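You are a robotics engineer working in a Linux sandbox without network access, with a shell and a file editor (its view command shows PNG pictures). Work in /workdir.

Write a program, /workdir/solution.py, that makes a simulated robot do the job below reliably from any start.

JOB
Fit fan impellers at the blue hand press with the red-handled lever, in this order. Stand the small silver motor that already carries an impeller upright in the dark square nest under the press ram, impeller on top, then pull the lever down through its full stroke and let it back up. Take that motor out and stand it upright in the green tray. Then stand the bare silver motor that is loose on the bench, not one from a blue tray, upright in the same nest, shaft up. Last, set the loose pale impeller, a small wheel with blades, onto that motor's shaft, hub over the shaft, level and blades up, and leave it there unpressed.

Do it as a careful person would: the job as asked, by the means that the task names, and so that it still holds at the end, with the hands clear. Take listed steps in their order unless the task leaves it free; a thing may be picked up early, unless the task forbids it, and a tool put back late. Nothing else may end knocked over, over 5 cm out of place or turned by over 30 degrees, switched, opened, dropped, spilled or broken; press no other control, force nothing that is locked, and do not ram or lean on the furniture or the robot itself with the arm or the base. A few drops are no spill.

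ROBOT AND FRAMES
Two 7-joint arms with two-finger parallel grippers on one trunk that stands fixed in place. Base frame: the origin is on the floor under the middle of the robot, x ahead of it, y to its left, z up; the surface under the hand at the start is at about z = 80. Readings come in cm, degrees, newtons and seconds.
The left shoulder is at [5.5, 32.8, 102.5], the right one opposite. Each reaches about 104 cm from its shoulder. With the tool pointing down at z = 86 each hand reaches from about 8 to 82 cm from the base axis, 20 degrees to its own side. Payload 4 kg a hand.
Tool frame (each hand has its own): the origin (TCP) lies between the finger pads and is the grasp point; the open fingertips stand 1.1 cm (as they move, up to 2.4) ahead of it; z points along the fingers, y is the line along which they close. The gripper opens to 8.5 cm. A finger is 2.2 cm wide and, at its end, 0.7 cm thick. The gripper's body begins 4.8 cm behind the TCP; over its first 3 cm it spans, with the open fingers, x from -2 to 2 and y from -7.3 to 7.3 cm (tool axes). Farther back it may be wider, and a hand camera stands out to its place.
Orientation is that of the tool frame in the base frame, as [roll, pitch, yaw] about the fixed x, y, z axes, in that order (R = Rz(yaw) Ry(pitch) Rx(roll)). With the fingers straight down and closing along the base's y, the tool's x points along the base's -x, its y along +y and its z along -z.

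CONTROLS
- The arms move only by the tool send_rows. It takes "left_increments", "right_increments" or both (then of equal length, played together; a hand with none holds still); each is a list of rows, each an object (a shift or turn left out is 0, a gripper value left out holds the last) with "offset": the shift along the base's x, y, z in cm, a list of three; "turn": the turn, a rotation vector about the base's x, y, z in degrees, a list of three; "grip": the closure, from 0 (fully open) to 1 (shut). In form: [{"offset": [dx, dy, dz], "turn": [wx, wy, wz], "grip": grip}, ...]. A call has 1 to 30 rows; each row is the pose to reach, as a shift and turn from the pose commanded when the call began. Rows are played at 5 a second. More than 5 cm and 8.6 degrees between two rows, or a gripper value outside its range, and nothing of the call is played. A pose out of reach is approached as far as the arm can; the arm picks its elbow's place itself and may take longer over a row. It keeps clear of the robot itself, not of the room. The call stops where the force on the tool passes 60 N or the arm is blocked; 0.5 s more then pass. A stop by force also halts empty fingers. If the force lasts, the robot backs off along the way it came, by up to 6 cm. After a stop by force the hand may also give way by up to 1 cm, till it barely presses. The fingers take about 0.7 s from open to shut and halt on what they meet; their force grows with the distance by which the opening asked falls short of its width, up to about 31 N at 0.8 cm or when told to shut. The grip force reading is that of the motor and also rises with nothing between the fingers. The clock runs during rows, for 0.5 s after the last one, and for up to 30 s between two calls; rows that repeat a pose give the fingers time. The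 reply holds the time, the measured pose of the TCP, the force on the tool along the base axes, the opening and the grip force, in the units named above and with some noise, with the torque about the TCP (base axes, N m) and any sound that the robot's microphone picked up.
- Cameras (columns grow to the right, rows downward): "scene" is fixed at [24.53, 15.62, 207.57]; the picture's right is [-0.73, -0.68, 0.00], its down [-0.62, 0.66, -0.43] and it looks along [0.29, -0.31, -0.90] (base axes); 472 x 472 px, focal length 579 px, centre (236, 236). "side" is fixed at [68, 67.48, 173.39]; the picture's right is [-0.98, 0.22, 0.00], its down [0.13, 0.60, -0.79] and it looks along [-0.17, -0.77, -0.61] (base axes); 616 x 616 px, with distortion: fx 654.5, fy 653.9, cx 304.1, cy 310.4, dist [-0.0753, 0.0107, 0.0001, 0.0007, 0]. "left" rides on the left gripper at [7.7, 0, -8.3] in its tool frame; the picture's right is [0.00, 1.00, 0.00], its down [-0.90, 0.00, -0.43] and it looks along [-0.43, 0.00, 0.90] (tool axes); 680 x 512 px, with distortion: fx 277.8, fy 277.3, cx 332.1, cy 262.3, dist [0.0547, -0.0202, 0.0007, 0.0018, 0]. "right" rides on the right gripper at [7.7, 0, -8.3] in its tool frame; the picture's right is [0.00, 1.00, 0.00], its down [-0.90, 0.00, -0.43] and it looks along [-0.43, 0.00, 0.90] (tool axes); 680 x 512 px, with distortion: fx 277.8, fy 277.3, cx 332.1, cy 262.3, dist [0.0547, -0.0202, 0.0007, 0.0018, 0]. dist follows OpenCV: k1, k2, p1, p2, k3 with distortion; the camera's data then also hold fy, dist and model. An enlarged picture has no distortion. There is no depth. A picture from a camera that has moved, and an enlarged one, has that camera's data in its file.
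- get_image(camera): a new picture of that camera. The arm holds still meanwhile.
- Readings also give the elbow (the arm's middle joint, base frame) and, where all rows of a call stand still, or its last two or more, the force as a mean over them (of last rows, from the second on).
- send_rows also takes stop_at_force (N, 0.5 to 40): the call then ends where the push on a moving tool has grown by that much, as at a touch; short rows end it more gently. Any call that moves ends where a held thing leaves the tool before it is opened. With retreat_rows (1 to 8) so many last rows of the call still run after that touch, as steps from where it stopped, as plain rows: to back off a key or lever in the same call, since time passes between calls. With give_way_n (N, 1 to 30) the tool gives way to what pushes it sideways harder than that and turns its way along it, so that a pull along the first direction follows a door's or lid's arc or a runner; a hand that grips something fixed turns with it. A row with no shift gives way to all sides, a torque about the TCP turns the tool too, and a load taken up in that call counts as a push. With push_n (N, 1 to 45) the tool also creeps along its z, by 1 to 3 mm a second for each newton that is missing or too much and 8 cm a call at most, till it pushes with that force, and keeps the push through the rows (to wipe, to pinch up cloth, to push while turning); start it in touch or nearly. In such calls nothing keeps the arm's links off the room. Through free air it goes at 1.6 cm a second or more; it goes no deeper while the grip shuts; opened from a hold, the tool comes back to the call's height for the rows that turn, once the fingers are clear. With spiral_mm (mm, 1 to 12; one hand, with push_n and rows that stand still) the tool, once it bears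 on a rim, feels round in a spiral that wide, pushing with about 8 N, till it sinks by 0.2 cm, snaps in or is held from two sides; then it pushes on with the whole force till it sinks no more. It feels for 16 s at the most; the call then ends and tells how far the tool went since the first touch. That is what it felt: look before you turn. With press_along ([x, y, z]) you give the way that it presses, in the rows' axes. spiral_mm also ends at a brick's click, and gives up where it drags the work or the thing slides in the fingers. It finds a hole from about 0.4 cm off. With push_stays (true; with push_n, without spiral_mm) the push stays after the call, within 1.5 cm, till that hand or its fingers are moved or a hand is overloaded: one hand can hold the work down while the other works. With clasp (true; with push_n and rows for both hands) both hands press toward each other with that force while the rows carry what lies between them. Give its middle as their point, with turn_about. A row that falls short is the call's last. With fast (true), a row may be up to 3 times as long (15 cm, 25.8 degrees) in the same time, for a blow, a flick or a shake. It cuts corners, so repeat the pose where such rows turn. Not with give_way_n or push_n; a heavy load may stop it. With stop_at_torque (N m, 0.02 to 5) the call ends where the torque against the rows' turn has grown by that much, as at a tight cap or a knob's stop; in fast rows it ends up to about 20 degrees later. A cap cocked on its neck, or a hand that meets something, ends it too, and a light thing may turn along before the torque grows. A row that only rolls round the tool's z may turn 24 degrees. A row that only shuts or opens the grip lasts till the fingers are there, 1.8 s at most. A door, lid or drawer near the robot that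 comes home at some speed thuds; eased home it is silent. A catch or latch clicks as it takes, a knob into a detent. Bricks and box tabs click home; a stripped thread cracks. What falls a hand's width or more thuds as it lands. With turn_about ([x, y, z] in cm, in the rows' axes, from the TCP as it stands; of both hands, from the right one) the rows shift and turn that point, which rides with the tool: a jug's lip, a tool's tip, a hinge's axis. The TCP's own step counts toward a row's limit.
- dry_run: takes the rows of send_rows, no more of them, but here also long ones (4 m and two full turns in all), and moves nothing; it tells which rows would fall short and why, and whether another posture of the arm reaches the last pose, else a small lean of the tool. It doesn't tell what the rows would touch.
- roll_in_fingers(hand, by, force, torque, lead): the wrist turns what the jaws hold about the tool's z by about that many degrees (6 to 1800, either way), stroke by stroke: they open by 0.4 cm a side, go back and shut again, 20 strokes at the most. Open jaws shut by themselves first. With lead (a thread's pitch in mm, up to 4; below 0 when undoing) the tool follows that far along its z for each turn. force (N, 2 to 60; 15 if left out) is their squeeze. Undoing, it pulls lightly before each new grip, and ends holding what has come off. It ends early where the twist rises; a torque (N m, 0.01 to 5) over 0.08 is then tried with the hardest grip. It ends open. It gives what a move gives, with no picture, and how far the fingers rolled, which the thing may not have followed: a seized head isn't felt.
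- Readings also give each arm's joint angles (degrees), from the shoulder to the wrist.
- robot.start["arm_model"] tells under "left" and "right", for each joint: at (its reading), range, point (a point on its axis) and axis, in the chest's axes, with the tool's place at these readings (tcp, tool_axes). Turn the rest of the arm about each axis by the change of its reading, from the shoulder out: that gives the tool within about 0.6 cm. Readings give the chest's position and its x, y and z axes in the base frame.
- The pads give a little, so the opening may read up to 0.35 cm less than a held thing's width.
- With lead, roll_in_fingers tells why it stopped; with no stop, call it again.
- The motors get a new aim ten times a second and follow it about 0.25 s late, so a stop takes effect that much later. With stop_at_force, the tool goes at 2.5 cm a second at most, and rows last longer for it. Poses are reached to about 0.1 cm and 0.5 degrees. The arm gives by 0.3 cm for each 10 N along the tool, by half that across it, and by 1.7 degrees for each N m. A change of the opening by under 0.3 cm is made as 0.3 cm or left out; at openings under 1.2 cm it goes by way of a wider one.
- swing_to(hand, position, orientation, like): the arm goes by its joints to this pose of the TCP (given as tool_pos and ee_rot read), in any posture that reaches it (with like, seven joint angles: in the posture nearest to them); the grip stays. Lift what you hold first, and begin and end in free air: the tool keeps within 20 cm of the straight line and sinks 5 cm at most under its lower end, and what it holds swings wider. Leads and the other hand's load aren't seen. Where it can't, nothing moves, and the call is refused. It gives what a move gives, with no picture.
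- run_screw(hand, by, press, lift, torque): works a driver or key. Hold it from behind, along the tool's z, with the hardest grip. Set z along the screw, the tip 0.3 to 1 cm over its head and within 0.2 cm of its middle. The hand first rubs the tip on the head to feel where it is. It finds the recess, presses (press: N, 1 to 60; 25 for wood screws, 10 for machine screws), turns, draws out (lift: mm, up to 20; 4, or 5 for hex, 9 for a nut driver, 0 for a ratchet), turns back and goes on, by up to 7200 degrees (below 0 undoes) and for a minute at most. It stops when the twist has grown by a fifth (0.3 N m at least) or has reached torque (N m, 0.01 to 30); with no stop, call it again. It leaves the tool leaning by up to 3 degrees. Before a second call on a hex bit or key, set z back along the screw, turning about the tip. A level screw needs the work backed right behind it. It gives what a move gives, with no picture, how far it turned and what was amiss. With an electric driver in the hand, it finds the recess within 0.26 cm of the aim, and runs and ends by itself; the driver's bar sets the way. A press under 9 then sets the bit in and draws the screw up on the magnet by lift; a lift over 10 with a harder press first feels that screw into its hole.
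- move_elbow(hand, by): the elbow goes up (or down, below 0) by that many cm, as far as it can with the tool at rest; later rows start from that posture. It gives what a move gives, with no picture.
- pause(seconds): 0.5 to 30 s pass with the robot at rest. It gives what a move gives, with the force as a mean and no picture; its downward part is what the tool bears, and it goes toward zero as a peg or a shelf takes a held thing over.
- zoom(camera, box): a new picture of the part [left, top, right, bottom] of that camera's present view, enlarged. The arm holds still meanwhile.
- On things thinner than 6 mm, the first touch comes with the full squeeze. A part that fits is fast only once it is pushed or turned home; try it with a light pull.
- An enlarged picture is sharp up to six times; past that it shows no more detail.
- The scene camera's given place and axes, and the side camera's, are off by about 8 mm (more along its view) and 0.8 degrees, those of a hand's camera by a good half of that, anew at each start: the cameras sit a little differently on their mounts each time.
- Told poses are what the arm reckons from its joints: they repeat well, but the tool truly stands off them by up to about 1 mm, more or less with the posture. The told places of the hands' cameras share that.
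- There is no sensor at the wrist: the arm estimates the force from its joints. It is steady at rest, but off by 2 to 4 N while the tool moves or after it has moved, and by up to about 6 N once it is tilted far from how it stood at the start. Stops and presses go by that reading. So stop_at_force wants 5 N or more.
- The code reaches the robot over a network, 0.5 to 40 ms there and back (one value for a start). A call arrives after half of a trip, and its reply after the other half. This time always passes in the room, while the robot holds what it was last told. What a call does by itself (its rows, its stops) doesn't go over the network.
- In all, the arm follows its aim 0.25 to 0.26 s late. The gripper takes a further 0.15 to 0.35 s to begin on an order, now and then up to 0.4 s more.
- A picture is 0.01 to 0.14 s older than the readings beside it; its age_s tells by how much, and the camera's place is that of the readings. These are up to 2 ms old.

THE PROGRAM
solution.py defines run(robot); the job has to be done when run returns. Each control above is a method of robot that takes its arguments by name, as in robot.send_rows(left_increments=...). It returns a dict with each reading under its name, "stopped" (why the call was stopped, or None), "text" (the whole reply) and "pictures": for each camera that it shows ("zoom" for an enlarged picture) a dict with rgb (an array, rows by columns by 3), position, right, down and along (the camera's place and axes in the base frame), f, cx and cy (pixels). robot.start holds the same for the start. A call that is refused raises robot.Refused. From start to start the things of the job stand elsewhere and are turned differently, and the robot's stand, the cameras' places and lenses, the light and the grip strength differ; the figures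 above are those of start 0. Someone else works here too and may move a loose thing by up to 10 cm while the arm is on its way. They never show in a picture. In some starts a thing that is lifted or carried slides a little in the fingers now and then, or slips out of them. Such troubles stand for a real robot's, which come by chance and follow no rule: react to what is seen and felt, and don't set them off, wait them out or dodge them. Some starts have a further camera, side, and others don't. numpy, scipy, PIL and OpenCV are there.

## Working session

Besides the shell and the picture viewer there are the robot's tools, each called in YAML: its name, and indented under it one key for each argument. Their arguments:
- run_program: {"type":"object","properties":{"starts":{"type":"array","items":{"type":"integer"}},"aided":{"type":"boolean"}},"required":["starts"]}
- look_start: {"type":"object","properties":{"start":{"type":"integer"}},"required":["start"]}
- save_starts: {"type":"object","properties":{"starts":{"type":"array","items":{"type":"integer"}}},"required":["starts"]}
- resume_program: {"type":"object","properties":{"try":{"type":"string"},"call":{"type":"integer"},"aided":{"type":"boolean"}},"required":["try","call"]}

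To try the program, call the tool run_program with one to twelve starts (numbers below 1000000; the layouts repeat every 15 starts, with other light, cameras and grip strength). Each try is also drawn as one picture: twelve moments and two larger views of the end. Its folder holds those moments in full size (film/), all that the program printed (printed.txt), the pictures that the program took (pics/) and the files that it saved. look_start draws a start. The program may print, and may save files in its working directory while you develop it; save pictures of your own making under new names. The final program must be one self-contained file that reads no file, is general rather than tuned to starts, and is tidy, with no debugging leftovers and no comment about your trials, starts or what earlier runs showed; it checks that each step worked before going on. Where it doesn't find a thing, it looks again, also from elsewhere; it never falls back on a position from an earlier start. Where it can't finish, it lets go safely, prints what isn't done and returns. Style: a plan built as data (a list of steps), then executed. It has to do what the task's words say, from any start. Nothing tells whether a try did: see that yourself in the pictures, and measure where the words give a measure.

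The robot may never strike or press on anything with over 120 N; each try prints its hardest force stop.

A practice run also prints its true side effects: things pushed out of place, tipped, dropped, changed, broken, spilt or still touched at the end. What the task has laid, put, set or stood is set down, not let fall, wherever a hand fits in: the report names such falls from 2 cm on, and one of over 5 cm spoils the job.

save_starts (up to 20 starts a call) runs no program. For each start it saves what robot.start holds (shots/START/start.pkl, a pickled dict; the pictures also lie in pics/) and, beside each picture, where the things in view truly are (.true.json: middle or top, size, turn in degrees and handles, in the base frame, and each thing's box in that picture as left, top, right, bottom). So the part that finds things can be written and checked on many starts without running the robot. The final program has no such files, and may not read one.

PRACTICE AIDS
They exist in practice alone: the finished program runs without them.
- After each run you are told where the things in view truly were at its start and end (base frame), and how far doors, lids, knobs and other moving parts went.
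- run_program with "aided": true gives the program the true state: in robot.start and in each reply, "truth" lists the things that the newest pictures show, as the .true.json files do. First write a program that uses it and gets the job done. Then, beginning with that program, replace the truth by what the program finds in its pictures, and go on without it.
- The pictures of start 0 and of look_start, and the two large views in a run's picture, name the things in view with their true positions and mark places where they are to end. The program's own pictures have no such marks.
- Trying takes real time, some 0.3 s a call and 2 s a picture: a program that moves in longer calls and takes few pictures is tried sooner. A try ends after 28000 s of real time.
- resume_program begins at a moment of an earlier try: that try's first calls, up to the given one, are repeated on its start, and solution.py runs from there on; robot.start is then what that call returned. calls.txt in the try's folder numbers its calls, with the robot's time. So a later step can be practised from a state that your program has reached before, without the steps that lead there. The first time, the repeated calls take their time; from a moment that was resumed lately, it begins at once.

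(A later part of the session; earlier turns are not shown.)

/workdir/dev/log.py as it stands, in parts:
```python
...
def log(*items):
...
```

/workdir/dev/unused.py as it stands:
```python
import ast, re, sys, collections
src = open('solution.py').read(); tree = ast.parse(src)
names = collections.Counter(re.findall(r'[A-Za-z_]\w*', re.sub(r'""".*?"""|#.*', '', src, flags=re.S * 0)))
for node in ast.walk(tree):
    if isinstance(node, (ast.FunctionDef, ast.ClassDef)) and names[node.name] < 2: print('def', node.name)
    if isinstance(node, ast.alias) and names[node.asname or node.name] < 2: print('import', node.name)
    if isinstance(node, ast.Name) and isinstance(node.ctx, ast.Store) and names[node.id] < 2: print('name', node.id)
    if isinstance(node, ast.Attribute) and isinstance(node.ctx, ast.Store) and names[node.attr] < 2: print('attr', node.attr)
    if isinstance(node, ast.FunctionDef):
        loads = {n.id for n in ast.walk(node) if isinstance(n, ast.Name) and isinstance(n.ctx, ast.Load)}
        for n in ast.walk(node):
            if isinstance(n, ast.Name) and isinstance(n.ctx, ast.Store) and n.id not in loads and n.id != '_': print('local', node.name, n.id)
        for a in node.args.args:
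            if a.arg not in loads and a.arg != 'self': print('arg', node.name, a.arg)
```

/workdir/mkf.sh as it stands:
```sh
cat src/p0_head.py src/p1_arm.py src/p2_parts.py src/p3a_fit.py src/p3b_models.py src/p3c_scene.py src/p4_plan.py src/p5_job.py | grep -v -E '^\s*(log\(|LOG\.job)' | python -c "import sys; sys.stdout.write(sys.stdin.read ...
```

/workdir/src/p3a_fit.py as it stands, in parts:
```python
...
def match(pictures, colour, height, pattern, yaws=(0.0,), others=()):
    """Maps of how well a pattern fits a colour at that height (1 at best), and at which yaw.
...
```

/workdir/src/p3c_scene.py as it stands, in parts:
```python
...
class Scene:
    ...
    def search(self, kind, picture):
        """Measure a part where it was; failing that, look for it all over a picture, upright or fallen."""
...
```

```bash
cd /workdir && cat > dev/slip_stats.py <<'EOF'
import glob,re,numpy as np
vec=lambda l: np.array(re.search(r'\[([-\d. ]+)\]',l)[1].split(),float)
n=0
for f in sorted(glob.glob('runs/0[2-9]*_start*/log.txt')):
    L=open(f).read().split('\n'); press=None; kind=None; n+=1
    done=any('DONE take the hand' in l for l in L)
    for i,l in enumerate(L):
        if re.match(r'\d+ press ',l): press=vec(l)
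        if 'TAKEN' in l: kind=l.split('TAKEN ')[1].rsplit(' ',3)[0]; t=int(l.split()[0])
        if 'TROUBLE' in l and ('left the' in l or 'askew' in l):
            try: d=vec(l)[:3]-press
            except Exception: continue
            on = d[0]>-8 and abs(d[1])<9
            print(f[5:-8], kind[:22].ljust(22), int(l.split()[0])-t,'s', d.round(1), 'PRESS' if on else '', 'askew' if 'askew' in l else '', '' if done else 'FAILED')
print(n)
EOF
python dev/slip_stats.py
```

```text
028_start75 pressed motor          3 s [-11.2 -32.3   5.4]   
028_start77 pressed motor          2 s [-31.9 -21.4   2.9]   
029_start85 pressed motor          2 s [-1.7 -6.7  6.7] PRESS  FAILED
030_start90 bare motor             7 s [-1.   0.4  5. ] PRESS askew 
030_start90 fallen bare motor      3 s [-13.8  -3.2   0.8]   
030_start92 pressed motor          6 s [-12.7 -27.6   3.2]   
030_start92 fallen pressed motor   6 s [-18.3  -0.9   1.4]   
030_start93 pressed motor          3 s [ -6.3 -15.    3. ]   
030_start93 fallen pressed motor   1 s [ -1.  -12.3   3.3]   
030_start93 fallen pressed motor   2 s [-20.1  -4.5   2.1]   
030_start95 impeller               3 s [-15.5  -5.1  -0.1]   
032_start93 impeller               4 s [-14.6  -5.6  -0.2]   
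033_start78 overturned impeller    3 s [-15.3   0.2   1.2]   
034_start75 motor with the loose i 3 s [-8.1 -1.4  4.8]   FAILED
035_start109 bare motor             6 s [-8.8 -5.1  4.5]   
036_start112 bare motor             3 s [ -3.9 -10.7   3.7]   
036_start113 impeller               3 s [-20.9  -5.6   0.9]   
036_start115 pressed motor          5 s [-11.7 -32.    0.8]   
036_start115 fallen pressed motor   2 s [-21.5  -9.    2.2]   
036_start115 fallen impeller        3 s [-19.4 -12.8   1.3]   
036_start116 impeller               2 s [-19.9  -6.7   0.8]   
038_start128 impeller               4 s [-14.7   0.6   0. ]   
038_start128 impeller               3 s [-9.5  0.5  3.3]   
038_start129 bare motor             2 s [-13.3  -8.9   1.8]   
038_start135 bare motor             7 s [-1.1 -0.1  5.8] PRESS askew 
038_start135 fallen bare motor      2 s [-11.8 -11.5   1. ]   
039_start139 bare motor             6 s [-0.9  0.5  6.1] PRESS  
040_start137 bare motor             3 s [-8.1 -2.   4.9]   
040_start137 impeller               4 s [-14.7  -8.1   0. ]   
121
```

```bash
cd /workdir && sh mkf.sh && python -m py_compile solution.py && grep -n -i -E "\blog\(|LOG|MISHAP|open\(|pickle|truth|debug|trial|start [0-9]" solution.py; awk 'length > 120' solution.py | wc -l; python dev/unused.py; wc -l solution.py; cp solution.py solution_v41.py; rm -rf src_v41; cp -r src src_v41; md5sum solution.py
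```

```text
497:        red, green, blue = np.moveaxis(np.log(self.rgb + 4), -1, 0)
0
arg missing scene
arg renew scene
arg viewpoint scene
arg viewpoint tool
arg viewpoint scene
1789 solution.py
fd84f8a850ed25f0de07047cb5cedf8c  solution.py
```

run_program:
  starts: [141,142,143,144,145,146,147,148,149,150,151,152]

```text
start 141: the program ran to its end; ended at 311 s after 157 calls; force stops 0; side effects: none; picture: runs/041_start141/film.png
truly, at the start (base frame, cm): motor with loose impeller middle [55.2, 13.2, 82.6], turned -124.0 degrees; arbor press nest top [68.0, 8.0, 83.8], turned -90.0 degrees; arbor press lever middle [74.5, 2.0, 116.3], turned to -0.0 degrees (shut 0.0, open 100.0); passed tray top [43.4, -40.5, 80.4], turned -118.0 degrees; untested small motor middle [45.5, -2.4, 82.6], turned 126.0 degrees; unchecked impeller middle [44.8, -15.0, 80.8], turned -134.0 degrees; passed tray middle [43.4, -40.5, 81.5], turned -118.0 degrees; motor tester ram middle [70.0, -25.0, 103.9], slid to 0.0 (shut 0.0, open 8.5); impeller middle [55.2, 13.2, 85.5], slid to 0.0 (shut 0.0, open 0.5); arbor press ram middle [68.0, 8.0, 106.5], slid to -0.0 (shut 0.0, open 6.0); motor tester power switch middle [67.5, -37.7, 84.8], turned to 0.0 degrees (shut 0.0, open 70.0); motor tester start button middle [68.1, -43.0, 84.5], slid to -0.0 (shut 0.0, open 0.4); motor reject tray middle [40.0, -64.3, 82.5], turned 0.0 degrees
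truly, at the end (base frame, cm): motor with loose impeller middle [62.6, -17.7, 82.6], turned -137.0 degrees; arbor press nest top [68.0, 8.0, 83.8], turned -90.0 degrees; arbor press lever middle [74.5, 2.0, 116.3], turned to -0.0 degrees (shut 0.0, open 100.0); passed tray top [43.4, -40.5, 80.4], turned -118.0 degrees; untested small motor middle [45.5, -2.4, 82.6], turned 126.0 degrees; unchecked impeller middle [44.8, -15.0, 80.8], turned -134.0 degrees; impeller middle [62.6, -17.7, 85.0], slid to 0.5 (shut 0.0, open 0.5); motor bench tools drawer middle [42.0, -18.0, 69.0], slid to 0.0 (shut 0.0, open 35.2); arbor press ram middle [68.0, 8.0, 106.5], slid to 0.0 (shut 0.0, open 6.0); motor tester ram middle [70.0, -25.0, 103.9], slid to 0.0 (shut 0.0, open 8.5); passed tray middle [43.4, -40.5, 81.5], turned -118.0 degrees; motor tester power switch middle [67.5, -37.7, 84.8], turned to 0.0 degrees (shut 0.0, open 70.0); motor reject tray middle [40.0, -64.3, 82.5], turned 0.0 degrees; motor tester start button middle [68.1, -43.0, 84.5], slid to -0.0 (shut 0.0, open 0.4)
truly, parts that move: arbor press lever turns from 0 (shut) to 100 (open) degrees: -0 at the start, -0 to 100 on the way, -0 at the end; motor tester ram slides from 0 (shut) to 85 (open) mm: 0 at the start, 0 to 0 on the way, 0 at the end; impeller slides from 0 (shut) to 5 (open) mm: 0 at the start, 0 to 5 on the way, 5 at the end; arbor press ram slides from 0 (shut) to 60 (open) mm: -0 at the start, -0 to 60 on the way, 0 at the end; motor tester power switch turns from 0 (shut) to 70 (open) degrees: 0 at the start, 0 to 0 on the way, 0 at the end; motor tester start button slides from 0 (shut) to 4 (open) mm: -0 at the start, -0 to -0 on the way, -0 at the end; impeller balancer power switch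 turns from 0 (shut) to 70 (open) degrees: 0 at the start, 0 to 0 on the way, 0 at the end; motor bench tools drawer slides from 0 (shut) to 352 (open) mm: 0 at the start, 0 to 0 on the way, 0 at the end
Trouble while trying to stand that motor in the green tray: the arm was stopped: stopped in row 24 (left hand): the held thing left the tool; the commanded pose is now the measured one.
Trouble while trying to stand that motor in the green tray: no free way to carry the pressed motor.
Trouble while trying to stand that motor in the green tray: no free way to take the pressed motor and set it down.
Trouble while trying to stand that motor in the green tray: no free way to take the pressed motor and set it down.
Trouble while trying to stand that motor in the green tray: no free way to take the pressed motor and set it down.
Trouble while trying to stand that motor in the green tray: no free way to take the pressed motor and set it down.
Trouble while trying to stand that motor in the green tray: no free way to take the pressed motor and set it down.
Trouble while trying to stand that motor in the green tray: no free way to take the pressed motor and set it down.
Not done: stand that motor in the green tray; stand the bare motor in the nest; measure where its shaft stands; set the loose impeller on that shaft; take the hand away.

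start 142: the program ran to its end; ended at 225 s after 146 calls; force stops 0; side effects: none; picture: runs/041_start142/film.png
truly, at the start (base frame, cm): motor with loose impeller middle [59.3, 14.0, 82.6], turned 149.0 degrees; arbor press nest top [73.0, 13.0, 83.8], turned -90.0 degrees; arbor press lever middle [79.5, 7.0, 116.3], turned to -0.0 degrees (shut 0.0, open 100.0); passed tray top [43.7, -15.3, 80.4], turned 135.0 degrees; untested small motor middle [66.4, -2.2, 82.6], turned -148.0 degrees; unchecked impeller middle [46.5, 4.6, 80.8], turned -154.0 degrees; motor reject tray middle [45.0, -41.9, 82.5], turned 0.0 degrees; passed tray middle [43.7, -15.3, 81.5], turned 135.0 degrees; impeller middle [59.3, 14.0, 85.5], slid to 0.0 (shut 0.0, open 0.5); motor tester ram middle [75.0, -20.0, 103.9], slid to 0.0 (shut 0.0, open 8.5); arbor press ram middle [73.0, 13.0, 106.5], slid to -0.0 (shut 0.0, open 6.0)
truly, at the end (base frame, cm): motor with loose impeller middle [46.2, -20.8, 83.0], turned 130.0 degrees; arbor press nest top [73.0, 13.0, 83.8], turned -90.0 degrees; arbor press lever middle [79.5, 7.0, 116.3], turned to -0.0 degrees (shut 0.0, open 100.0); passed tray top [43.7, -15.3, 80.4], turned 135.0 degrees; untested small motor middle [73.0, 13.0, 86.4], turned -146.0 degrees; unchecked impeller middle [73.0, 13.0, 89.9], turned -87.0 degrees; arbor press ram middle [73.0, 13.0, 106.5], slid to 0.0 (shut 0.0, open 6.0); passed tray middle [43.7, -15.3, 81.5], turned 135.0 degrees; motor tester ram middle [75.0, -20.0, 103.9], slid to 0.0 (shut 0.0, open 8.5); impeller middle [46.2, -20.8, 85.4], slid to 0.5 (shut 0.0, open 0.5); motor bench tools drawer middle [47.0, -13.0, 69.0], slid to 0.0 (shut 0.0, open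 35.2); to check tray middle [43.0, -66.9, 81.5], turned -90.0 degrees
truly, parts that move: arbor press lever turns from 0 (shut) to 100 (open) degrees: -0 at the start, -0 to 100 on the way, -0 at the end; impeller slides from 0 (shut) to 5 (open) mm: 0 at the start, 0 to 5 on the way, 5 at the end; motor tester ram slides from 0 (shut) to 85 (open) mm: 0 at the start, 0 to 0 on the way, 0 at the end; arbor press ram slides from 0 (shut) to 60 (open) mm: -0 at the start, -0 to 60 on the way, 0 at the end; impeller balancer power switch turns from 0 (shut) to 70 (open) degrees: 0 at the start, 0 to 0 on the way, 0 at the end; motor bench tools drawer slides from 0 (shut) to 352 (open) mm: 0 at the start, 0 to 0 on the way, 0 at the end; motor tester power switch turns from 0 (shut) to 70 (open) degrees: 0 at the start, 0 to 0 on the way, 0 at the end; motor tester start button slides from 0 (shut) to 4 (open) mm: -0 at the start, -0 to -0 on the way, -0 at the end
The job is done.

start 143: the program ran to its end; ended at 242 s after 153 calls; force stops 0; side effects: none; picture: runs/041_start143/film.png
truly, at the start (base frame, cm): motor with loose impeller middle [56.9, 25.3, 82.6], turned 25.0 degrees; arbor press nest top [78.0, 8.0, 83.8], turned -90.0 degrees; arbor press lever middle [84.5, 2.0, 116.3], turned to -0.0 degrees (shut 0.0, open 100.0); passed tray top [45.7, -22.9, 80.4], turned 111.0 degrees; untested small motor middle [66.0, -7.3, 82.6], turned -16.0 degrees; unchecked impeller middle [49.9, -2.2, 80.8], turned -107.0 degrees; impeller middle [56.9, 25.3, 85.5], slid to 0.0 (shut 0.0, open 0.5); passed tray middle [45.7, -22.9, 81.5], turned 111.0 degrees; motor reject tray middle [50.0, -45.7, 82.5], turned 0.0 degrees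; motor tester ram middle [80.0, -25.0, 103.9], slid to 0.0 (shut 0.0, open 8.5)
truly, at the end (base frame, cm): motor with loose impeller middle [46.3, -30.1, 83.0], turned -45.0 degrees; arbor press nest top [78.0, 8.0, 83.8], turned -90.0 degrees; arbor press lever middle [84.5, 2.0, 116.3], turned to -0.0 degrees (shut 0.0, open 100.0); passed tray top [45.7, -22.9, 80.4], turned 111.0 degrees; untested small motor middle [77.9, 8.0, 86.4], turned 4.0 degrees; unchecked impeller middle [77.9, 8.0, 89.9], turned -53.0 degrees; arbor press ram middle [78.0, 8.0, 106.5], slid to 0.0 (shut 0.0, open 6.0); motor tester ram middle [80.0, -25.0, 103.9], slid to 0.0 (shut 0.0, open 8.5); motor bench tools drawer middle [52.0, -18.0, 69.0], slid to 0.0 (shut 0.0, open 35.2); passed tray middle [45.7, -22.9, 81.5], turned 111.0 degrees
truly, parts that move: arbor press lever turns from 0 (shut) to 100 (open) degrees: -0 at the start, -0 to 99.9 on the way, -0 at the end; impeller slides from 0 (shut) to 5 (open) mm: 0 at the start, 0 to 5 on the way, 5 at the end; motor tester ram slides from 0 (shut) to 85 (open) mm: 0 at the start, 0 to 0 on the way, 0 at the end; arbor press ram slides from 0 (shut) to 60 (open) mm: -0 at the start, -0 to 59.9 on the way, 0 at the end; motor bench tools drawer slides from 0 (shut) to 352 (open) mm: 0 at the start, 0 to 0 on the way, 0 at the end; motor tester power switch turns from 0 (shut) to 70 (open) degrees: 0 at the start, 0 to 0 on the way, 0 at the end; motor tester start button slides from 0 (shut) to 4 (open) mm: -0 at the start, -0 to -0 on the way, -0 at the end; motor bench impellers drawer slides from 0 (shut) to 352 (open) mm: 0 at the start, 0 to 0 on the way, 0 at the end
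The job is done.

start 144: the program ran to its end; ended at 258 s after 168 calls; force stops 0; side effects: none; picture: runs/041_start144/film.png
truly, at the start (base frame, cm): motor with loose impeller middle [65.9, 39.8, 82.6], turned 89.0 degrees; arbor press nest top [73.0, 23.0, 83.8], turned -90.0 degrees; arbor press lever middle [79.5, 17.0, 116.3], turned to -0.0 degrees (shut 0.0, open 100.0); passed tray top [58.1, -25.7, 80.4], turned -22.0 degrees; untested small motor middle [58.6, 11.6, 82.6], turned 174.0 degrees; unchecked impeller middle [48.7, 13.7, 80.8], turned 11.0 degrees; motor reject tray middle [45.0, -50.3, 82.5], turned 0.0 degrees; arbor press ram middle [73.0, 23.0, 106.5], slid to -0.0 (shut 0.0, open 6.0); passed tray middle [58.1, -25.7, 81.5], turned -22.0 degrees; impeller middle [65.9, 39.8, 85.5], slid to 0.0 (shut 0.0, open 0.5); impeller balancer power switch middle [56.5, -56.0, 84.0], turned to 0.0 degrees (shut 0.0, open 70.0)
truly, at the end (base frame, cm): motor with loose impeller middle [64.2, -26.1, 83.0], turned 82.0 degrees; arbor press nest top [73.0, 23.0, 83.8], turned -90.0 degrees; arbor press lever middle [79.5, 17.0, 116.3], turned to -0.0 degrees (shut 0.0, open 100.0); passed tray top [58.1, -25.7, 80.4], turned -22.0 degrees; untested small motor middle [73.1, 22.9, 86.4], turned 174.0 degrees; unchecked impeller middle [73.1, 23.0, 89.9], turned -22.0 degrees; arbor press ram middle [73.0, 23.0, 106.5], slid to 0.0 (shut 0.0, open 6.0); motor tester ram middle [75.0, -10.0, 103.9], slid to 0.0 (shut 0.0, open 8.5); motor bench tools drawer middle [47.0, -3.0, 69.0], slid to 0.0 (shut 0.0, open 35.2); to check tray middle [43.0, -75.3, 81.5], turned -90.0 degrees; motor reject tray middle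 [45.0, -50.3, 82.5], turned 0.0 degrees
truly, parts that move: arbor press lever turns from 0 (shut) to 100 (open) degrees: -0 at the start, -0 to 100 on the way, -0 at the end; arbor press ram slides from 0 (shut) to 60 (open) mm: -0 at the start, -0 to 60 on the way, 0 at the end; impeller slides from 0 (shut) to 5 (open) mm: 0 at the start, 0 to 5 on the way, 5 at the end; impeller balancer power switch turns from 0 (shut) to 70 (open) degrees: 0 at the start, 0 to 0 on the way, 0 at the end; motor tester ram slides from 0 (shut) to 85 (open) mm: 0 at the start, 0 to 0 on the way, 0 at the end; motor bench tools drawer slides from 0 (shut) to 352 (open) mm: 0 at the start, 0 to 0 on the way, 0 at the end; motor tester power switch turns from 0 (shut) to 70 (open) degrees: 0 at the start, 0 to 0 on the way, 0 at the end; motor tester start button slides from 0 (shut) to 4 (open) mm: -0 at the start, -0 to -0 on the way, -0 at the end
Trouble while trying to set the loose impeller on that shaft: the arm was stopped: stopped in row 15 (left hand): the held thing left the tool; the commanded pose is now the measured one.
The job is done.

start 145: the program ran to its end; ended at 229 s after 145 calls; force stops 0; side effects: none; picture: runs/041_start145/film.png
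truly, at the start (base frame, cm): motor with loose impeller middle [53.3, 8.0, 82.6], turned 56.0 degrees; arbor press nest top [68.0, 8.0, 83.8], turned -90.0 degrees; arbor press lever middle [74.5, 2.0, 116.3], turned to -0.0 degrees (shut 0.0, open 100.0); passed tray top [49.6, -43.7, 80.4], turned -164.0 degrees; untested small motor middle [34.4, -13.2, 82.6], turned -100.0 degrees; unchecked impeller middle [51.3, -14.2, 80.8], turned 22.0 degrees; motor tester ram middle [70.0, -25.0, 103.9], slid to 0.0 (shut 0.0, open 8.5); passed tray middle [49.6, -43.7, 81.5], turned -164.0 degrees; arbor press ram middle [68.0, 8.0, 106.5], slid to -0.0 (shut 0.0, open 6.0); impeller middle [53.3, 8.0, 85.5], slid to 0.0 (shut 0.0, open 0.5); motor tester power switch middle [67.5, -37.7, 84.8], turned to 0.0 degrees (shut 0.0, open 70.0); motor tester start button middle [68.1, -43.0, 84.5], slid to -0.0 (shut 0.0, open 0.4); motor reject tray middle [40.0, -64.4, 82.5], turned 0.0 degrees
truly, at the end (base frame, cm): motor with loose impeller middle [56.3, -36.8, 83.0], turned 22.0 degrees; arbor press nest top [68.0, 8.0, 83.8], turned -90.0 degrees; arbor press lever middle [74.5, 2.0, 116.3], turned to -0.0 degrees (shut 0.0, open 100.0); passed tray top [49.6, -43.7, 80.4], turned -164.0 degrees; untested small motor middle [68.0, 8.0, 86.4], turned -21.0 degrees; unchecked impeller middle [68.0, 8.0, 89.9], turned 34.0 degrees; arbor press ram middle [68.0, 8.0, 106.5], slid to 0.0 (shut 0.0, open 6.0); motor tester ram middle [70.0, -25.0, 103.9], slid to 0.0 (shut 0.0, open 8.5); motor reject tray middle [40.0, -64.4, 82.5], turned 0.0 degrees; motor bench tools drawer middle [42.0, -18.0, 69.0], slid to 0.0 (shut 0.0, open 35.2)
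truly, parts that move: arbor press lever turns from 0 (shut) to 100 (open) degrees: -0 at the start, -0 to 100 on the way, -0 at the end; motor tester ram slides from 0 (shut) to 85 (open) mm: 0 at the start, 0 to 0 on the way, 0 at the end; arbor press ram slides from 0 (shut) to 60 (open) mm: -0 at the start, -0 to 60 on the way, 0 at the end; impeller slides from 0 (shut) to 5 (open) mm: 0 at the start, 0 to 5 on the way, 5 at the end; motor tester power switch turns from 0 (shut) to 70 (open) degrees: 0 at the start, 0 to 0 on the way, 0 at the end; motor tester start button slides from 0 (shut) to 4 (open) mm: -0 at the start, -0 to -0 on the way, -0 at the end; impeller balancer power switch turns from 0 (shut) to 70 (open) degrees: 0 at the start, 0 to 0 on the way, 0 at the end; motor bench tools drawer slides from 0 (shut) to 352 (open) mm: 0 at the start, 0 to 0 on the way, 0 at the end
The job is done.

start 146: the program ran to its end; ended at 235 s after 147 calls; force stops 0; side effects: none; picture: runs/041_start146/film.png
truly, at the start (base frame, cm): motor with loose impeller middle [54.9, 22.8, 82.6], turned 72.0 degrees; arbor press nest top [68.0, 8.0, 83.8], turned -90.0 degrees; arbor press lever middle [74.5, 2.0, 116.3], turned to -0.0 degrees (shut 0.0, open 100.0); passed tray top [39.5, -21.6, 80.4], turned 87.0 degrees; untested small motor middle [54.5, 16.0, 82.6], turned -14.0 degrees; unchecked impeller middle [40.7, -1.4, 80.8], turned 124.0 degrees; impeller middle [54.9, 22.8, 85.5], slid to 0.0 (shut 0.0, open 0.5); motor reject tray middle [40.0, -47.3, 82.5], turned 0.0 degrees; passed tray middle [39.5, -21.6, 81.5], turned 87.0 degrees; motor tester ram middle [70.0, -25.0, 103.9], slid to 0.0 (shut 0.0, open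 8.5); arbor press ram middle [68.0, 8.0, 106.5], slid to -0.0 (shut 0.0, open 6.0); motor tester power switch middle [67.5, -37.7, 84.8], turned to 0.0 degrees (shut 0.0, open 70.0); motor tester start button middle [68.1, -43.0, 84.5], slid to -0.0 (shut 0.0, open 0.4)
truly, at the end (base frame, cm): motor with loose impeller middle [42.9, -25.9, 83.0], turned 64.0 degrees; arbor press nest top [68.0, 8.0, 83.8], turned -90.0 degrees; arbor press lever middle [74.5, 2.0, 116.3], turned to -0.0 degrees (shut 0.0, open 100.0); passed tray top [39.5, -21.6, 80.4], turned 87.0 degrees; untested small motor middle [68.0, 8.0, 86.4], turned -24.0 degrees; unchecked impeller middle [68.0, 8.0, 89.9], turned -159.0 degrees; arbor press ram middle [68.0, 8.0, 106.5], slid to 0.0 (shut 0.0, open 6.0); passed tray middle [39.5, -21.6, 81.5], turned 87.0 degrees; motor tester ram middle [70.0, -25.0, 103.9], slid to 0.0 (shut 0.0, open 8.5); impeller middle [42.9, -25.9, 85.4], slid to 0.5 (shut 0.0, open 0.5); motor bench tools drawer middle [42.0, -18.0, 69.0], slid to 0.0 (shut 0.0, open 35.2); to check tray middle [38.0, -72.3, 81.5], turned -90.0 degrees; motor reject tray middle [40.0, -47.3, 82.5], turned 0.0 degrees
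truly, parts that move: arbor press lever turns from 0 (shut) to 100 (open) degrees: -0 at the start, -0 to 100 on the way, -0 at the end; impeller slides from 0 (shut) to 5 (open) mm: 0 at the start, 0 to 5 on the way, 5 at the end; motor tester ram slides from 0 (shut) to 85 (open) mm: 0 at the start, 0 to 0 on the way, 0 at the end; arbor press ram slides from 0 (shut) to 60 (open) mm: -0 at the start, -0 to 60 on the way, 0 at the end; motor tester power switch turns from 0 (shut) to 70 (open) degrees: 0 at the start, 0 to 0 on the way, 0 at the end; motor tester start button slides from 0 (shut) to 4 (open) mm: -0 at the start, -0 to -0 on the way, -0 at the end; impeller balancer power switch turns from 0 (shut) to 70 (open) degrees: 0 at the start, 0 to 0 on the way, 0 at the end; motor bench tools drawer slides from 0 (shut) to 352 (open) mm: 0 at the start, 0 to 0 on the way, 0 at the end
The job is done.

start 147: the program ran to its end; ended at 235 s after 144 calls; force stops 0; side effects: none; picture: runs/041_start147/film.png
truly, at the start (base frame, cm): motor with loose impeller middle [48.7, 25.9, 82.6], turned 24.0 degrees; arbor press nest top [68.0, 13.0, 83.8], turned -90.0 degrees; arbor press lever middle [74.5, 7.0, 116.3], turned to -0.0 degrees (shut 0.0, open 100.0); passed tray top [41.3, -24.1, 80.4], turned -95.0 degrees; untested small motor middle [51.1, 32.9, 82.6], turned -143.0 degrees; unchecked impeller middle [41.4, -5.9, 80.8], turned -26.0 degrees; impeller middle [48.7, 25.9, 85.5], slid to 0.0 (shut 0.0, open 0.5); passed tray middle [41.3, -24.1, 81.5], turned -95.0 degrees; motor reject tray middle [40.0, -46.2, 82.5], turned 0.0 degrees; motor tester ram middle [70.0, -20.0, 103.9], slid to 0.0 (shut 0.0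, open 8.5); arbor press ram middle [68.0, 13.0, 106.5], slid to -0.0 (shut 0.0, open 6.0); motor tester power switch middle [67.5, -32.7, 84.8], turned to 0.0 degrees (shut 0.0, open 70.0); motor tester start button middle [68.1, -38.0, 84.5], slid to -0.0 (shut 0.0, open 0.4)
truly, at the end (base frame, cm): motor with loose impeller middle [44.5, -28.6, 83.0], turned -58.0 degrees; arbor press nest top [68.0, 13.0, 83.8], turned -90.0 degrees; arbor press lever middle [74.5, 7.0, 116.3], turned to -0.0 degrees (shut 0.0, open 100.0); passed tray top [41.3, -24.1, 80.4], turned -95.0 degrees; untested small motor middle [68.0, 13.0, 86.4], turned 167.0 degrees; unchecked impeller middle [68.0, 13.0, 89.9], turned 51.0 degrees; arbor press ram middle [68.0, 13.0, 106.5], slid to 0.0 (shut 0.0, open 6.0); motor tester ram middle [70.0, -20.0, 103.9], slid to 0.0 (shut 0.0, open 8.5); to check tray middle [38.0, -71.2, 81.5], turned -90.0 degrees; motor bench tools drawer middle [42.0, -13.0, 69.0], slid to 0.0 (shut 0.0, open 35.2); motor reject tray middle [40.0, -46.2, 82.5], turned 0.0 degrees; passed tray middle [41.3, -24.1, 81.5], turned -95.0 degrees
truly, parts that move: arbor press lever turns from 0 (shut) to 100 (open) degrees: -0 at the start, -0 to 100 on the way, -0 at the end; impeller slides from 0 (shut) to 5 (open) mm: 0 at the start, 0 to 5 on the way, 5 at the end; motor tester ram slides from 0 (shut) to 85 (open) mm: 0 at the start, 0 to 0 on the way, 0 at the end; arbor press ram slides from 0 (shut) to 60 (open) mm: -0 at the start, -0 to 60 on the way, 0 at the end; motor tester power switch turns from 0 (shut) to 70 (open) degrees: 0 at the start, 0 to 0 on the way, 0 at the end; motor tester start button slides from 0 (shut) to 4 (open) mm: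 -0 at the start, -0 to -0 on the way, -0 at the end; impeller balancer power switch turns from 0 (shut) to 70 (open) degrees: 0 at the start, 0 to 0 on the way, 0 at the end; motor bench tools drawer slides from 0 (shut) to 352 (open) mm: 0 at the start, 0 to 0 on the way, 0 at the end
The job is done.

start 148: the program ran to its end; ended at 233 s after 153 calls; force stops 0; side effects: none; picture: runs/041_start148/film.png
truly, at the start (base frame, cm): motor with loose impeller middle [69.9, 17.5, 82.6], turned 60.0 degrees; arbor press nest top [78.0, 18.0, 83.8], turned -90.0 degrees; arbor press lever middle [84.5, 12.0, 116.3], turned to -0.0 degrees (shut 0.0, open 100.0); passed tray top [46.5, -20.0, 80.4], turned -168.0 degrees; untested small motor middle [63.2, 6.7, 82.6], turned -164.0 degrees; unchecked impeller middle [54.9, 1.1, 80.8], turned 97.0 degrees; motor reject tray middle [50.0, -41.2, 82.5], turned 0.0 degrees; passed tray middle [46.5, -20.0, 81.5], turned -168.0 degrees; arbor press ram middle [78.0, 18.0, 106.5], slid to -0.0 (shut 0.0, open 6.0)
truly, at the end (base frame, cm): motor with loose impeller middle [54.6, -17.7, 83.0], turned 62.0 degrees; arbor press nest top [78.0, 18.0, 83.8], turned -90.0 degrees; arbor press lever middle [84.5, 12.0, 116.3], turned to -0.0 degrees (shut 0.0, open 100.0); passed tray top [46.5, -20.0, 80.4], turned -169.0 degrees; untested small motor middle [78.0, 18.0, 86.4], turned -164.0 degrees; unchecked impeller middle [78.0, 17.9, 89.9], turned 99.0 degrees; arbor press ram middle [78.0, 18.0, 106.5], slid to 0.0 (shut 0.0, open 6.0); motor tester ram middle [80.0, -15.0, 103.9], slid to 0.0 (shut 0.0, open 8.5); impeller middle [54.6, -17.7, 85.4], slid to 0.5 (shut 0.0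, open 0.5)
truly, parts that move: arbor press lever turns from 0 (shut) to 100 (open) degrees: -0 at the start, -0 to 100 on the way, -0 at the end; arbor press ram slides from 0 (shut) to 60 (open) mm: -0 at the start, -0 to 60 on the way, 0 at the end; impeller balancer power switch turns from 0 (shut) to 70 (open) degrees: 0 at the start, 0 to 0 on the way, 0 at the end; impeller slides from 0 (shut) to 5 (open) mm: 0 at the start, 0 to 5 on the way, 5 at the end; motor bench tools drawer slides from 0 (shut) to 352 (open) mm: 0 at the start, 0 to 0 on the way, 0 at the end; motor tester ram slides from 0 (shut) to 85 (open) mm: 0 at the start, 0 to 0 on the way, 0 at the end; motor tester power switch turns from 0 (shut) to 70 (open) degrees: 0 at the start, 0 to 0 on the way, 0 at the end; motor tester start button slides from 0 (shut) to 4 (open) mm: -0 at the start, -0 to -0 on the way, -0 at the end
The job is done.

start 149: the program ran to its end; ended at 237 s after 149 calls; force stops 0; side effects: none; picture: runs/041_start149/film.png
truly, at the start (base frame, cm): motor with loose impeller middle [66.6, 20.7, 82.6], turned -122.0 degrees; arbor press nest top [83.0, 13.0, 83.8], turned -90.0 degrees; arbor press lever middle [89.5, 7.0, 116.3], turned to -0.0 degrees (shut 0.0, open 100.0); passed tray top [57.6, -26.4, 80.4], turned 14.0 degrees; untested small motor middle [54.6, 21.7, 82.6], turned 120.0 degrees; unchecked impeller middle [54.6, -9.0, 80.8], turned 91.0 degrees; passed tray middle [57.6, -26.4, 81.5], turned 14.0 degrees; motor reject tray middle [58.4, -52.0, 82.5], turned 0.0 degrees; impeller middle [66.6, 20.7, 85.5], slid to 0.0 (shut 0.0, open 0.5)
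truly, at the end (base frame, cm): motor with loose impeller middle [66.3, -26.6, 83.0], turned -156.0 degrees; arbor press nest top [83.0, 13.0, 83.8], turned -90.0 degrees; arbor press lever middle [89.5, 7.0, 116.3], turned to -0.0 degrees (shut 0.0, open 100.0); passed tray top [57.6, -26.4, 80.4], turned 14.0 degrees; untested small motor middle [82.9, 13.0, 86.4], turned 116.0 degrees; unchecked impeller middle [82.9, 13.0, 89.9], turned 93.0 degrees; arbor press ram middle [83.0, 13.0, 106.5], slid to 0.0 (shut 0.0, open 6.0); motor tester ram middle [85.0, -20.0, 103.9], slid to 0.0 (shut 0.0, open 8.5); motor bench tools drawer middle [57.0, -13.0, 69.0], slid to 0.0 (shut 0.0, open 35.2); impeller middle [66.3, -26.6, 85.4], slid to 0.5 (shut 0.0, open 0.5); passed tray middle [57.6, -26.4, 81.5], turned 14.0 degrees
truly, parts that move: arbor press lever turns from 0 (shut) to 100 (open) degrees: -0 at the start, -0 to 99.9 on the way, -0 at the end; impeller slides from 0 (shut) to 5 (open) mm: 0 at the start, 0 to 5 on the way, 5 at the end; arbor press ram slides from 0 (shut) to 60 (open) mm: -0 at the start, -0 to 59.9 on the way, 0 at the end; motor bench tools drawer slides from 0 (shut) to 352 (open) mm: 0 at the start, 0 to 0 on the way, 0 at the end; motor tester ram slides from 0 (shut) to 85 (open) mm: 0 at the start, 0 to 0 on the way, 0 at the end; motor tester power switch turns from 0 (shut) to 70 (open) degrees: 0 at the start, 0 to 0 on the way, 0 at the end; motor tester start button slides from 0 (shut) to 4 (open) mm: -0 at the start, -0 to -0 on the way, -0 at the end; impeller balancer power switch turns from 0 (shut) to 70 (open) degrees: 0 at the start, 0 to 0 on the way, 0 at the end
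The job is done.

start 150: the program ran to its end; ended at 286 s after 189 calls; force stops 0; side effects: none; picture: runs/041_start150/film.png
truly, at the start (base frame, cm): motor with loose impeller middle [56.9, 0.5, 82.6], turned 3.0 degrees; arbor press nest top [68.0, 3.0, 83.8], turned -90.0 degrees; arbor press lever middle [74.5, -3.0, 116.3], turned to -0.0 degrees (shut 0.0, open 100.0); passed tray top [49.2, -45.5, 80.4], turned -92.0 degrees; untested small motor middle [47.2, -18.0, 82.6], turned 145.0 degrees; unchecked impeller middle [40.6, -13.8, 80.8], turned 82.0 degrees; motor tester ram middle [70.0, -30.0, 103.9], slid to 0.0 (shut 0.0, open 8.5); passed tray middle [49.2, -45.5, 81.5], turned -92.0 degrees; motor tester power switch middle [67.5, -42.7, 84.8], turned to 0.0 degrees (shut 0.0, open 70.0); arbor press ram middle [68.0, 3.0, 106.5], slid to -0.0 (shut 0.0, open 6.0); motor tester start button middle [68.1, -48.0, 84.5], slid to -0.0 (shut 0.0, open 0.4)
truly, at the end (base frame, cm): motor with loose impeller middle [51.0, -51.2, 83.0], turned -55.0 degrees; arbor press nest top [68.0, 3.0, 83.8], turned -90.0 degrees; arbor press lever middle [74.5, -3.0, 116.3], turned to -0.0 degrees (shut 0.0, open 100.0); passed tray top [49.2, -45.5, 80.4], turned -92.0 degrees; untested small motor middle [67.8, 3.0, 86.4], turned 172.0 degrees; unchecked impeller middle [67.8, 3.0, 89.9], turned 164.0 degrees; arbor press ram middle [68.0, 3.0, 106.5], slid to 0.0 (shut 0.0, open 6.0); motor tester ram middle [70.0, -30.0, 103.9], slid to 0.0 (shut 0.0, open 8.5); motor bench tools drawer middle [42.0, -23.0, 69.0], slid to 0.0 (shut 0.0, open 35.2); motor reject tray middle [40.0, -68.3, 82.5], turned 0.0 degrees
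truly, parts that move: arbor press lever turns from 0 (shut) to 100 (open) degrees: -0 at the start, -0 to 100 on the way, -0 at the end; motor tester ram slides from 0 (shut) to 85 (open) mm: 0 at the start, 0 to 0 on the way, 0 at the end; motor tester power switch turns from 0 (shut) to 70 (open) degrees: 0 at the start, 0 to 0 on the way, 0 at the end; arbor press ram slides from 0 (shut) to 60 (open) mm: -0 at the start, -0 to 60 on the way, 0 at the end; motor tester start button slides from 0 (shut) to 4 (open) mm: -0 at the start, -0 to -0 on the way, -0 at the end; impeller balancer power switch turns from 0 (shut) to 70 (open) degrees: 0 at the start, 0 to 0 on the way, 0 at the end; impeller slides from 0 (shut) to 5 (open) mm: 0 at the start, 0 to 5 on the way, 5 at the end; motor bench tools drawer slides from 0 (shut) to 352 (open) mm: 0 at the start, 0 to 0 on the way, 0 at the end
Trouble while trying to set the loose impeller on that shaft: the arm was stopped: stopped in row 8 (left hand): the held thing left the tool; the commanded pose is now the measured one.
Trouble while trying to set the loose impeller on that shaft: the arm was stopped: stopped in row 27 (left hand): the held thing left the tool; the commanded pose is now the measured one.
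The job is done.

start 151: the program ran to its end; ended at 237 s after 146 calls; force stops 0; side effects: none; picture: runs/041_start151/film.png
truly, at the start (base frame, cm): motor with loose impeller middle [65.6, 19.3, 82.6], turned 137.0 degrees; arbor press nest top [68.0, 8.0, 83.8], turned -90.0 degrees; arbor press lever middle [74.5, 2.0, 116.3], turned to -0.0 degrees (shut 0.0, open 100.0); passed tray top [37.9, -22.1, 80.4], turned 90.0 degrees; untested small motor middle [51.5, 6.1, 82.6], turned 90.0 degrees; unchecked impeller middle [39.9, -3.9, 80.8], turned -77.0 degrees; passed tray middle [37.9, -22.1, 81.5], turned 90.0 degrees; motor reject tray middle [40.0, -48.1, 82.5], turned 0.0 degrees; motor tester ram middle [70.0, -25.0, 103.9], slid to 0.0 (shut 0.0, open 8.5); arbor press ram middle [68.0, 8.0, 106.5], slid to -0.0 (shut 0.0, open 6.0); motor tester power switch middle [67.5, -37.7, 84.8], turned to 0.0 degrees (shut 0.0, open 70.0); impeller middle [65.6, 19.3, 85.5], slid to 0.0 (shut 0.0, open 0.5); motor tester start button middle [68.1, -43.0, 84.5], slid to -0.0 (shut 0.0, open 0.4)
truly, at the end (base frame, cm): motor with loose impeller middle [35.8, -27.8, 83.0], turned 141.0 degrees; arbor press nest top [68.0, 8.0, 83.8], turned -90.0 degrees; arbor press lever middle [74.5, 2.0, 116.3], turned to -0.0 degrees (shut 0.0, open 100.0); passed tray top [37.9, -22.1, 80.4], turned 90.0 degrees; untested small motor middle [68.0, 8.0, 86.4], turned 145.0 degrees; unchecked impeller middle [68.0, 8.0, 89.9], turned 0.0 degrees; arbor press ram middle [68.0, 8.0, 106.5], slid to 0.0 (shut 0.0, open 6.0); motor tester ram middle [70.0, -25.0, 103.9], slid to 0.0 (shut 0.0, open 8.5); passed tray middle [37.9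, -22.1, 81.5], turned 90.0 degrees; motor bench tools drawer middle [42.0, -18.0, 69.0], slid to 0.0 (shut 0.0, open 35.2); to check tray middle [38.0, -73.1, 81.5], turned -90.0 degrees; motor reject tray middle [40.0, -48.1, 82.5], turned 0.0 degrees; impeller middle [35.8, -27.8, 85.4], slid to 0.5 (shut 0.0, open 0.5)
truly, parts that move: arbor press lever turns from 0 (shut) to 100 (open) degrees: -0 at the start, -0 to 100 on the way, -0 at the end; motor tester ram slides from 0 (shut) to 85 (open) mm: 0 at the start, 0 to 0 on the way, 0 at the end; arbor press ram slides from 0 (shut) to 60 (open) mm: -0 at the start, -0 to 60 on the way, 0 at the end; motor tester power switch turns from 0 (shut) to 70 (open) degrees: 0 at the start, 0 to 0 on the way, 0 at the end; impeller slides from 0 (shut) to 5 (open) mm: 0 at the start, 0 to 5 on the way, 5 at the end; motor tester start button slides from 0 (shut) to 4 (open) mm: -0 at the start, -0 to -0 on the way, -0 at the end; impeller balancer power switch turns from 0 (shut) to 70 (open) degrees: 0 at the start, 0 to 0 on the way, 0 at the end; motor bench tools drawer slides from 0 (shut) to 352 (open) mm: 0 at the start, 0 to 0 on the way, 0 at the end
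The job is done.

start 152: the program ran to its end; ended at 278 s after 170 calls; force stops 0; side effects: none; picture: runs/041_start152/film.png
truly, at the start (base frame, cm): motor with loose impeller middle [56.8, 9.9, 82.6], turned 165.0 degrees; arbor press nest top [68.0, 3.0, 83.8], turned -90.0 degrees; arbor press lever middle [74.5, -3.0, 116.3], turned to -0.0 degrees (shut 0.0, open 100.0); passed tray top [50.0, -42.3, 80.4], turned -102.0 degrees; untested small motor middle [64.5, -7.0, 82.6], turned 7.0 degrees; unchecked impeller middle [50.0, -22.0, 80.8], turned -64.0 degrees; motor tester ram middle [70.0, -30.0, 103.9], slid to 0.0 (shut 0.0, open 8.5); passed tray middle [50.0, -42.3, 81.5], turned -102.0 degrees; impeller middle [56.8, 9.9, 85.5], slid to 0.0 (shut 0.0, open 0.5); motor tester power switch middle [67.5, -42.7, 84.8], turned to 0.0 degrees (shut 0.0, open 70.0); arbor press ram middle [68.0, 3.0, 106.5], slid to -0.0 (shut 0.0, open 6.0); motor tester start button middle [68.1, -48.0, 84.5], slid to -0.0 (shut 0.0, open 0.4)
truly, at the end (base frame, cm): motor with loose impeller middle [51.0, -48.4, 83.0], turned 124.0 degrees; arbor press nest top [68.0, 3.0, 83.8], turned -90.0 degrees; arbor press lever middle [74.5, -3.0, 116.3], turned to -0.0 degrees (shut 0.0, open 100.0); passed tray top [50.0, -42.3, 80.4], turned -102.0 degrees; untested small motor middle [68.1, 3.0, 86.4], turned 17.0 degrees; unchecked impeller middle [68.1, 3.0, 89.9], turned -42.0 degrees; arbor press ram middle [68.0, 3.0, 106.5], slid to 0.0 (shut 0.0, open 6.0); motor tester ram middle [70.0, -30.0, 103.9], slid to 0.0 (shut 0.0, open 8.5); motor bench tools drawer middle [42.0, -23.0, 69.0], slid to 0.0 (shut 0.0, open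 35.2); motor reject tray middle [40.0, -68.7, 82.5], turned 0.0 degrees
truly, parts that move: arbor press lever turns from 0 (shut) to 100 (open) degrees: -0 at the start, -0 to 100 on the way, -0 at the end; motor tester ram slides from 0 (shut) to 85 (open) mm: 0 at the start, 0 to 0 on the way, 0 at the end; impeller slides from 0 (shut) to 5 (open) mm: 0 at the start, 0 to 5 on the way, 5 at the end; motor tester power switch turns from 0 (shut) to 70 (open) degrees: 0 at the start, 0 to 0 on the way, 0 at the end; arbor press ram slides from 0 (shut) to 60 (open) mm: -0 at the start, -0 to 60 on the way, 0 at the end; motor tester start button slides from 0 (shut) to 4 (open) mm: -0 at the start, -0 to -0 on the way, -0 at the end; impeller balancer power switch turns from 0 (shut) to 70 (open) degrees: 0 at the start, 0 to 0 on the way, 0 at the end; motor bench tools drawer slides from 0 (shut) to 352 (open) mm: 0 at the start, 0 to 0 on the way, 0 at the end
The job is done.
```

View /workdir/runs/041_start141/film.png

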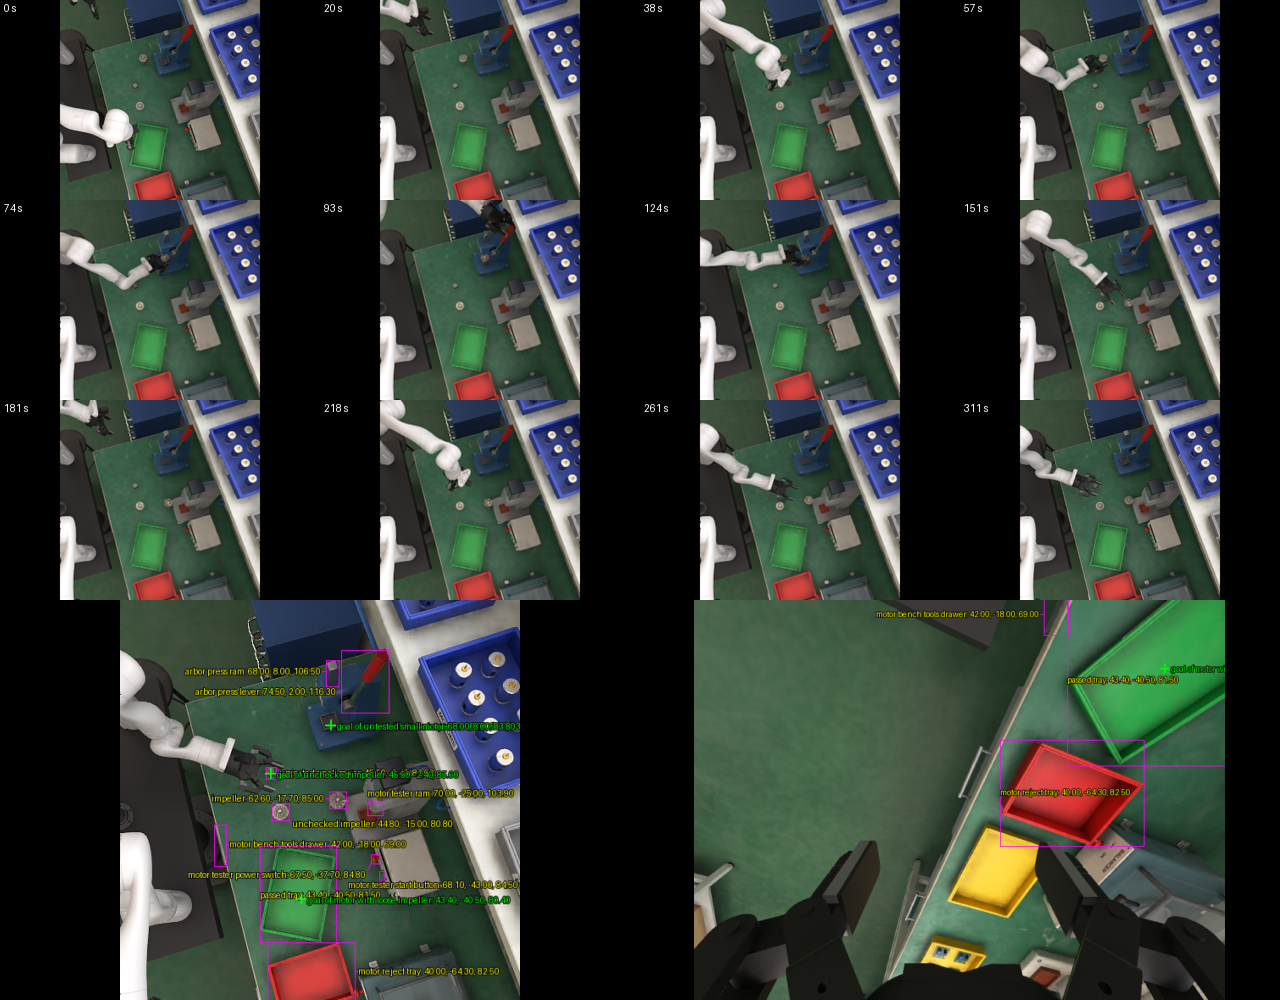

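```bash
cd /workdir && sed -n 78,125p runs/041_start141/calls.txt | cut -c1-60 | paste - - - ; cat dev/trouble.py; cat dev/room_dbg.py
```

```text
78 134.0 s send_rows	79 135.7 s send_rows	80 141.0 s send_rows
81 142.5 s send_rows	82 144.3 s send_rows	83 145.3 s pause
84 145.3 s get_image	85 146.6 s pause	86 146.7 s zoom
87 150.8 s pause	88 150.8 s zoom	89 155.5 s pause
90 155.5 s zoom	91 161.3 s send_rows	92 163.8 s swing_to
93 166.3 s swing_to	94 170.1 s send_rows	95 171.2 s send_rows
96 172.7 s swing_to	97 174.0 s send_rows	98 175.0 s pause
99 175.0 s get_image	100 176.4 s pause	101 176.4 s zoom
102 181.0 s pause	103 181.0 s zoom	104 187.1 s send_rows
105 188.1 s pause	106 188.1 s get_image	107 189.4 s pause
108 189.4 s zoom	109 190.8 s pause	110 190.8 s zoom
111 195.8 s pause	112 195.8 s zoom	113 200.5 s pause
114 200.5 s zoom	115 206.9 s send_rows	116 207.9 s pause
117 208.0 s get_image	118 209.2 s pause	119 209.2 s zoom
120 212.7 s send_rows	121 216.2 s send_rows	122 217.9 s move_elbow
123 220.3 s swing_to	124 222.7 s swing_to	125 225.0 s swing_to
import sys,pickle; sys.path.insert(0,'/workdir/dev')
from shots import *
def troubles(run):
    f=open(f'/workdir/runs/{run}/troubles.pkl','rb'); out=[]
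    while True:
        try: out.append(pickle.load(f))
        except EOFError: return out
def job_at(t):
    class R: start={**t['model'],**t['reply'],'time':t['time'],'pictures':{'left':None}}
    job=S.Job(R); sc=job.scene
    sc.press=S.Pose(*t['press']); sc.tray=t['tray'] and S.Pose(*t['tray']); sc.parts={KINDS[k]:S.Pose(*v) for k,v in t['parts'].items()}; sc.loose=list(sc.parts)
    sc.bench,sc.clutter=(np.unpackbits(t[k]).reshape(S.MAP_SHAPE)>0 for k in ('bench','clutter'))
    return job
def roompic(sc):
    room=S.Room(sc); im=np.zeros(S.MAP_SHAPE+(3,),np.uint8); im[sc.bench]=(0,80,0)
    f=np.where(np.isfinite(room.floor),np.clip((room.floor-80)*12+60,0,255),0); im[...,2]=f; im[np.isfinite(room.ceiling),0]=200
    return im[::-1,::-1]
import sys,pickle,glob; sys.path.insert(0,'/workdir/dev')
from shots import *
st=pickle.load(open(sorted(glob.glob('/workdir/shots/*/start.pkl'))[0],'rb'))
class R: start=st
arm=S.Arm(R,'left')
def scene_at(run,t_survey):
    ss=shots(run); full=[s for s in ss if not s['args'] and t_survey[0]<=s['time']<=t_survey[1]]
    pic,sc,d=load(ss[-1]); 
    after=[s for s in ss if s['time']>t_survey[1]]
    _,sc2,_=load(after[0] if after else ss[-1])
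    sc2.map_bench([load(s)[0] for s in full]); sc.bench,sc.clutter=sc2.bench,sc2.clutter
    return sc,len(full)
def roompic(sc):
    room=S.Room(sc); im=np.zeros(S.MAP_SHAPE+(3,),np.uint8); im[sc.bench]=(0,80,0)
    f=np.where(np.isfinite(room.floor),np.clip((room.floor-80)*12+60,0,255),0); im[...,2]=f; im[np.isfinite(room.ceiling),0]=200
    return im[::-1,::-1]
if __name__=='__main__':
    a,n=scene_at('027_start72',(170,192)); b,m=scene_at('027_start73',(0,45)); print(n,m,b.press.at,b.press.yaw,{k.name:v.at for k,v in b.parts.items()})
    cv2.imwrite('/workdir/v/t.png',np.hstack([roompic(a),roompic(b)]))
    room=S.Room(b); here=np.array([[77.59,18.02,93.29,-8.12]])
    for m in S.MARGINS: print(m,room.limits(here,S.hand_cloud(66,6.8),m))
    print(arm.slack(here[:,:3],-8,66))
```

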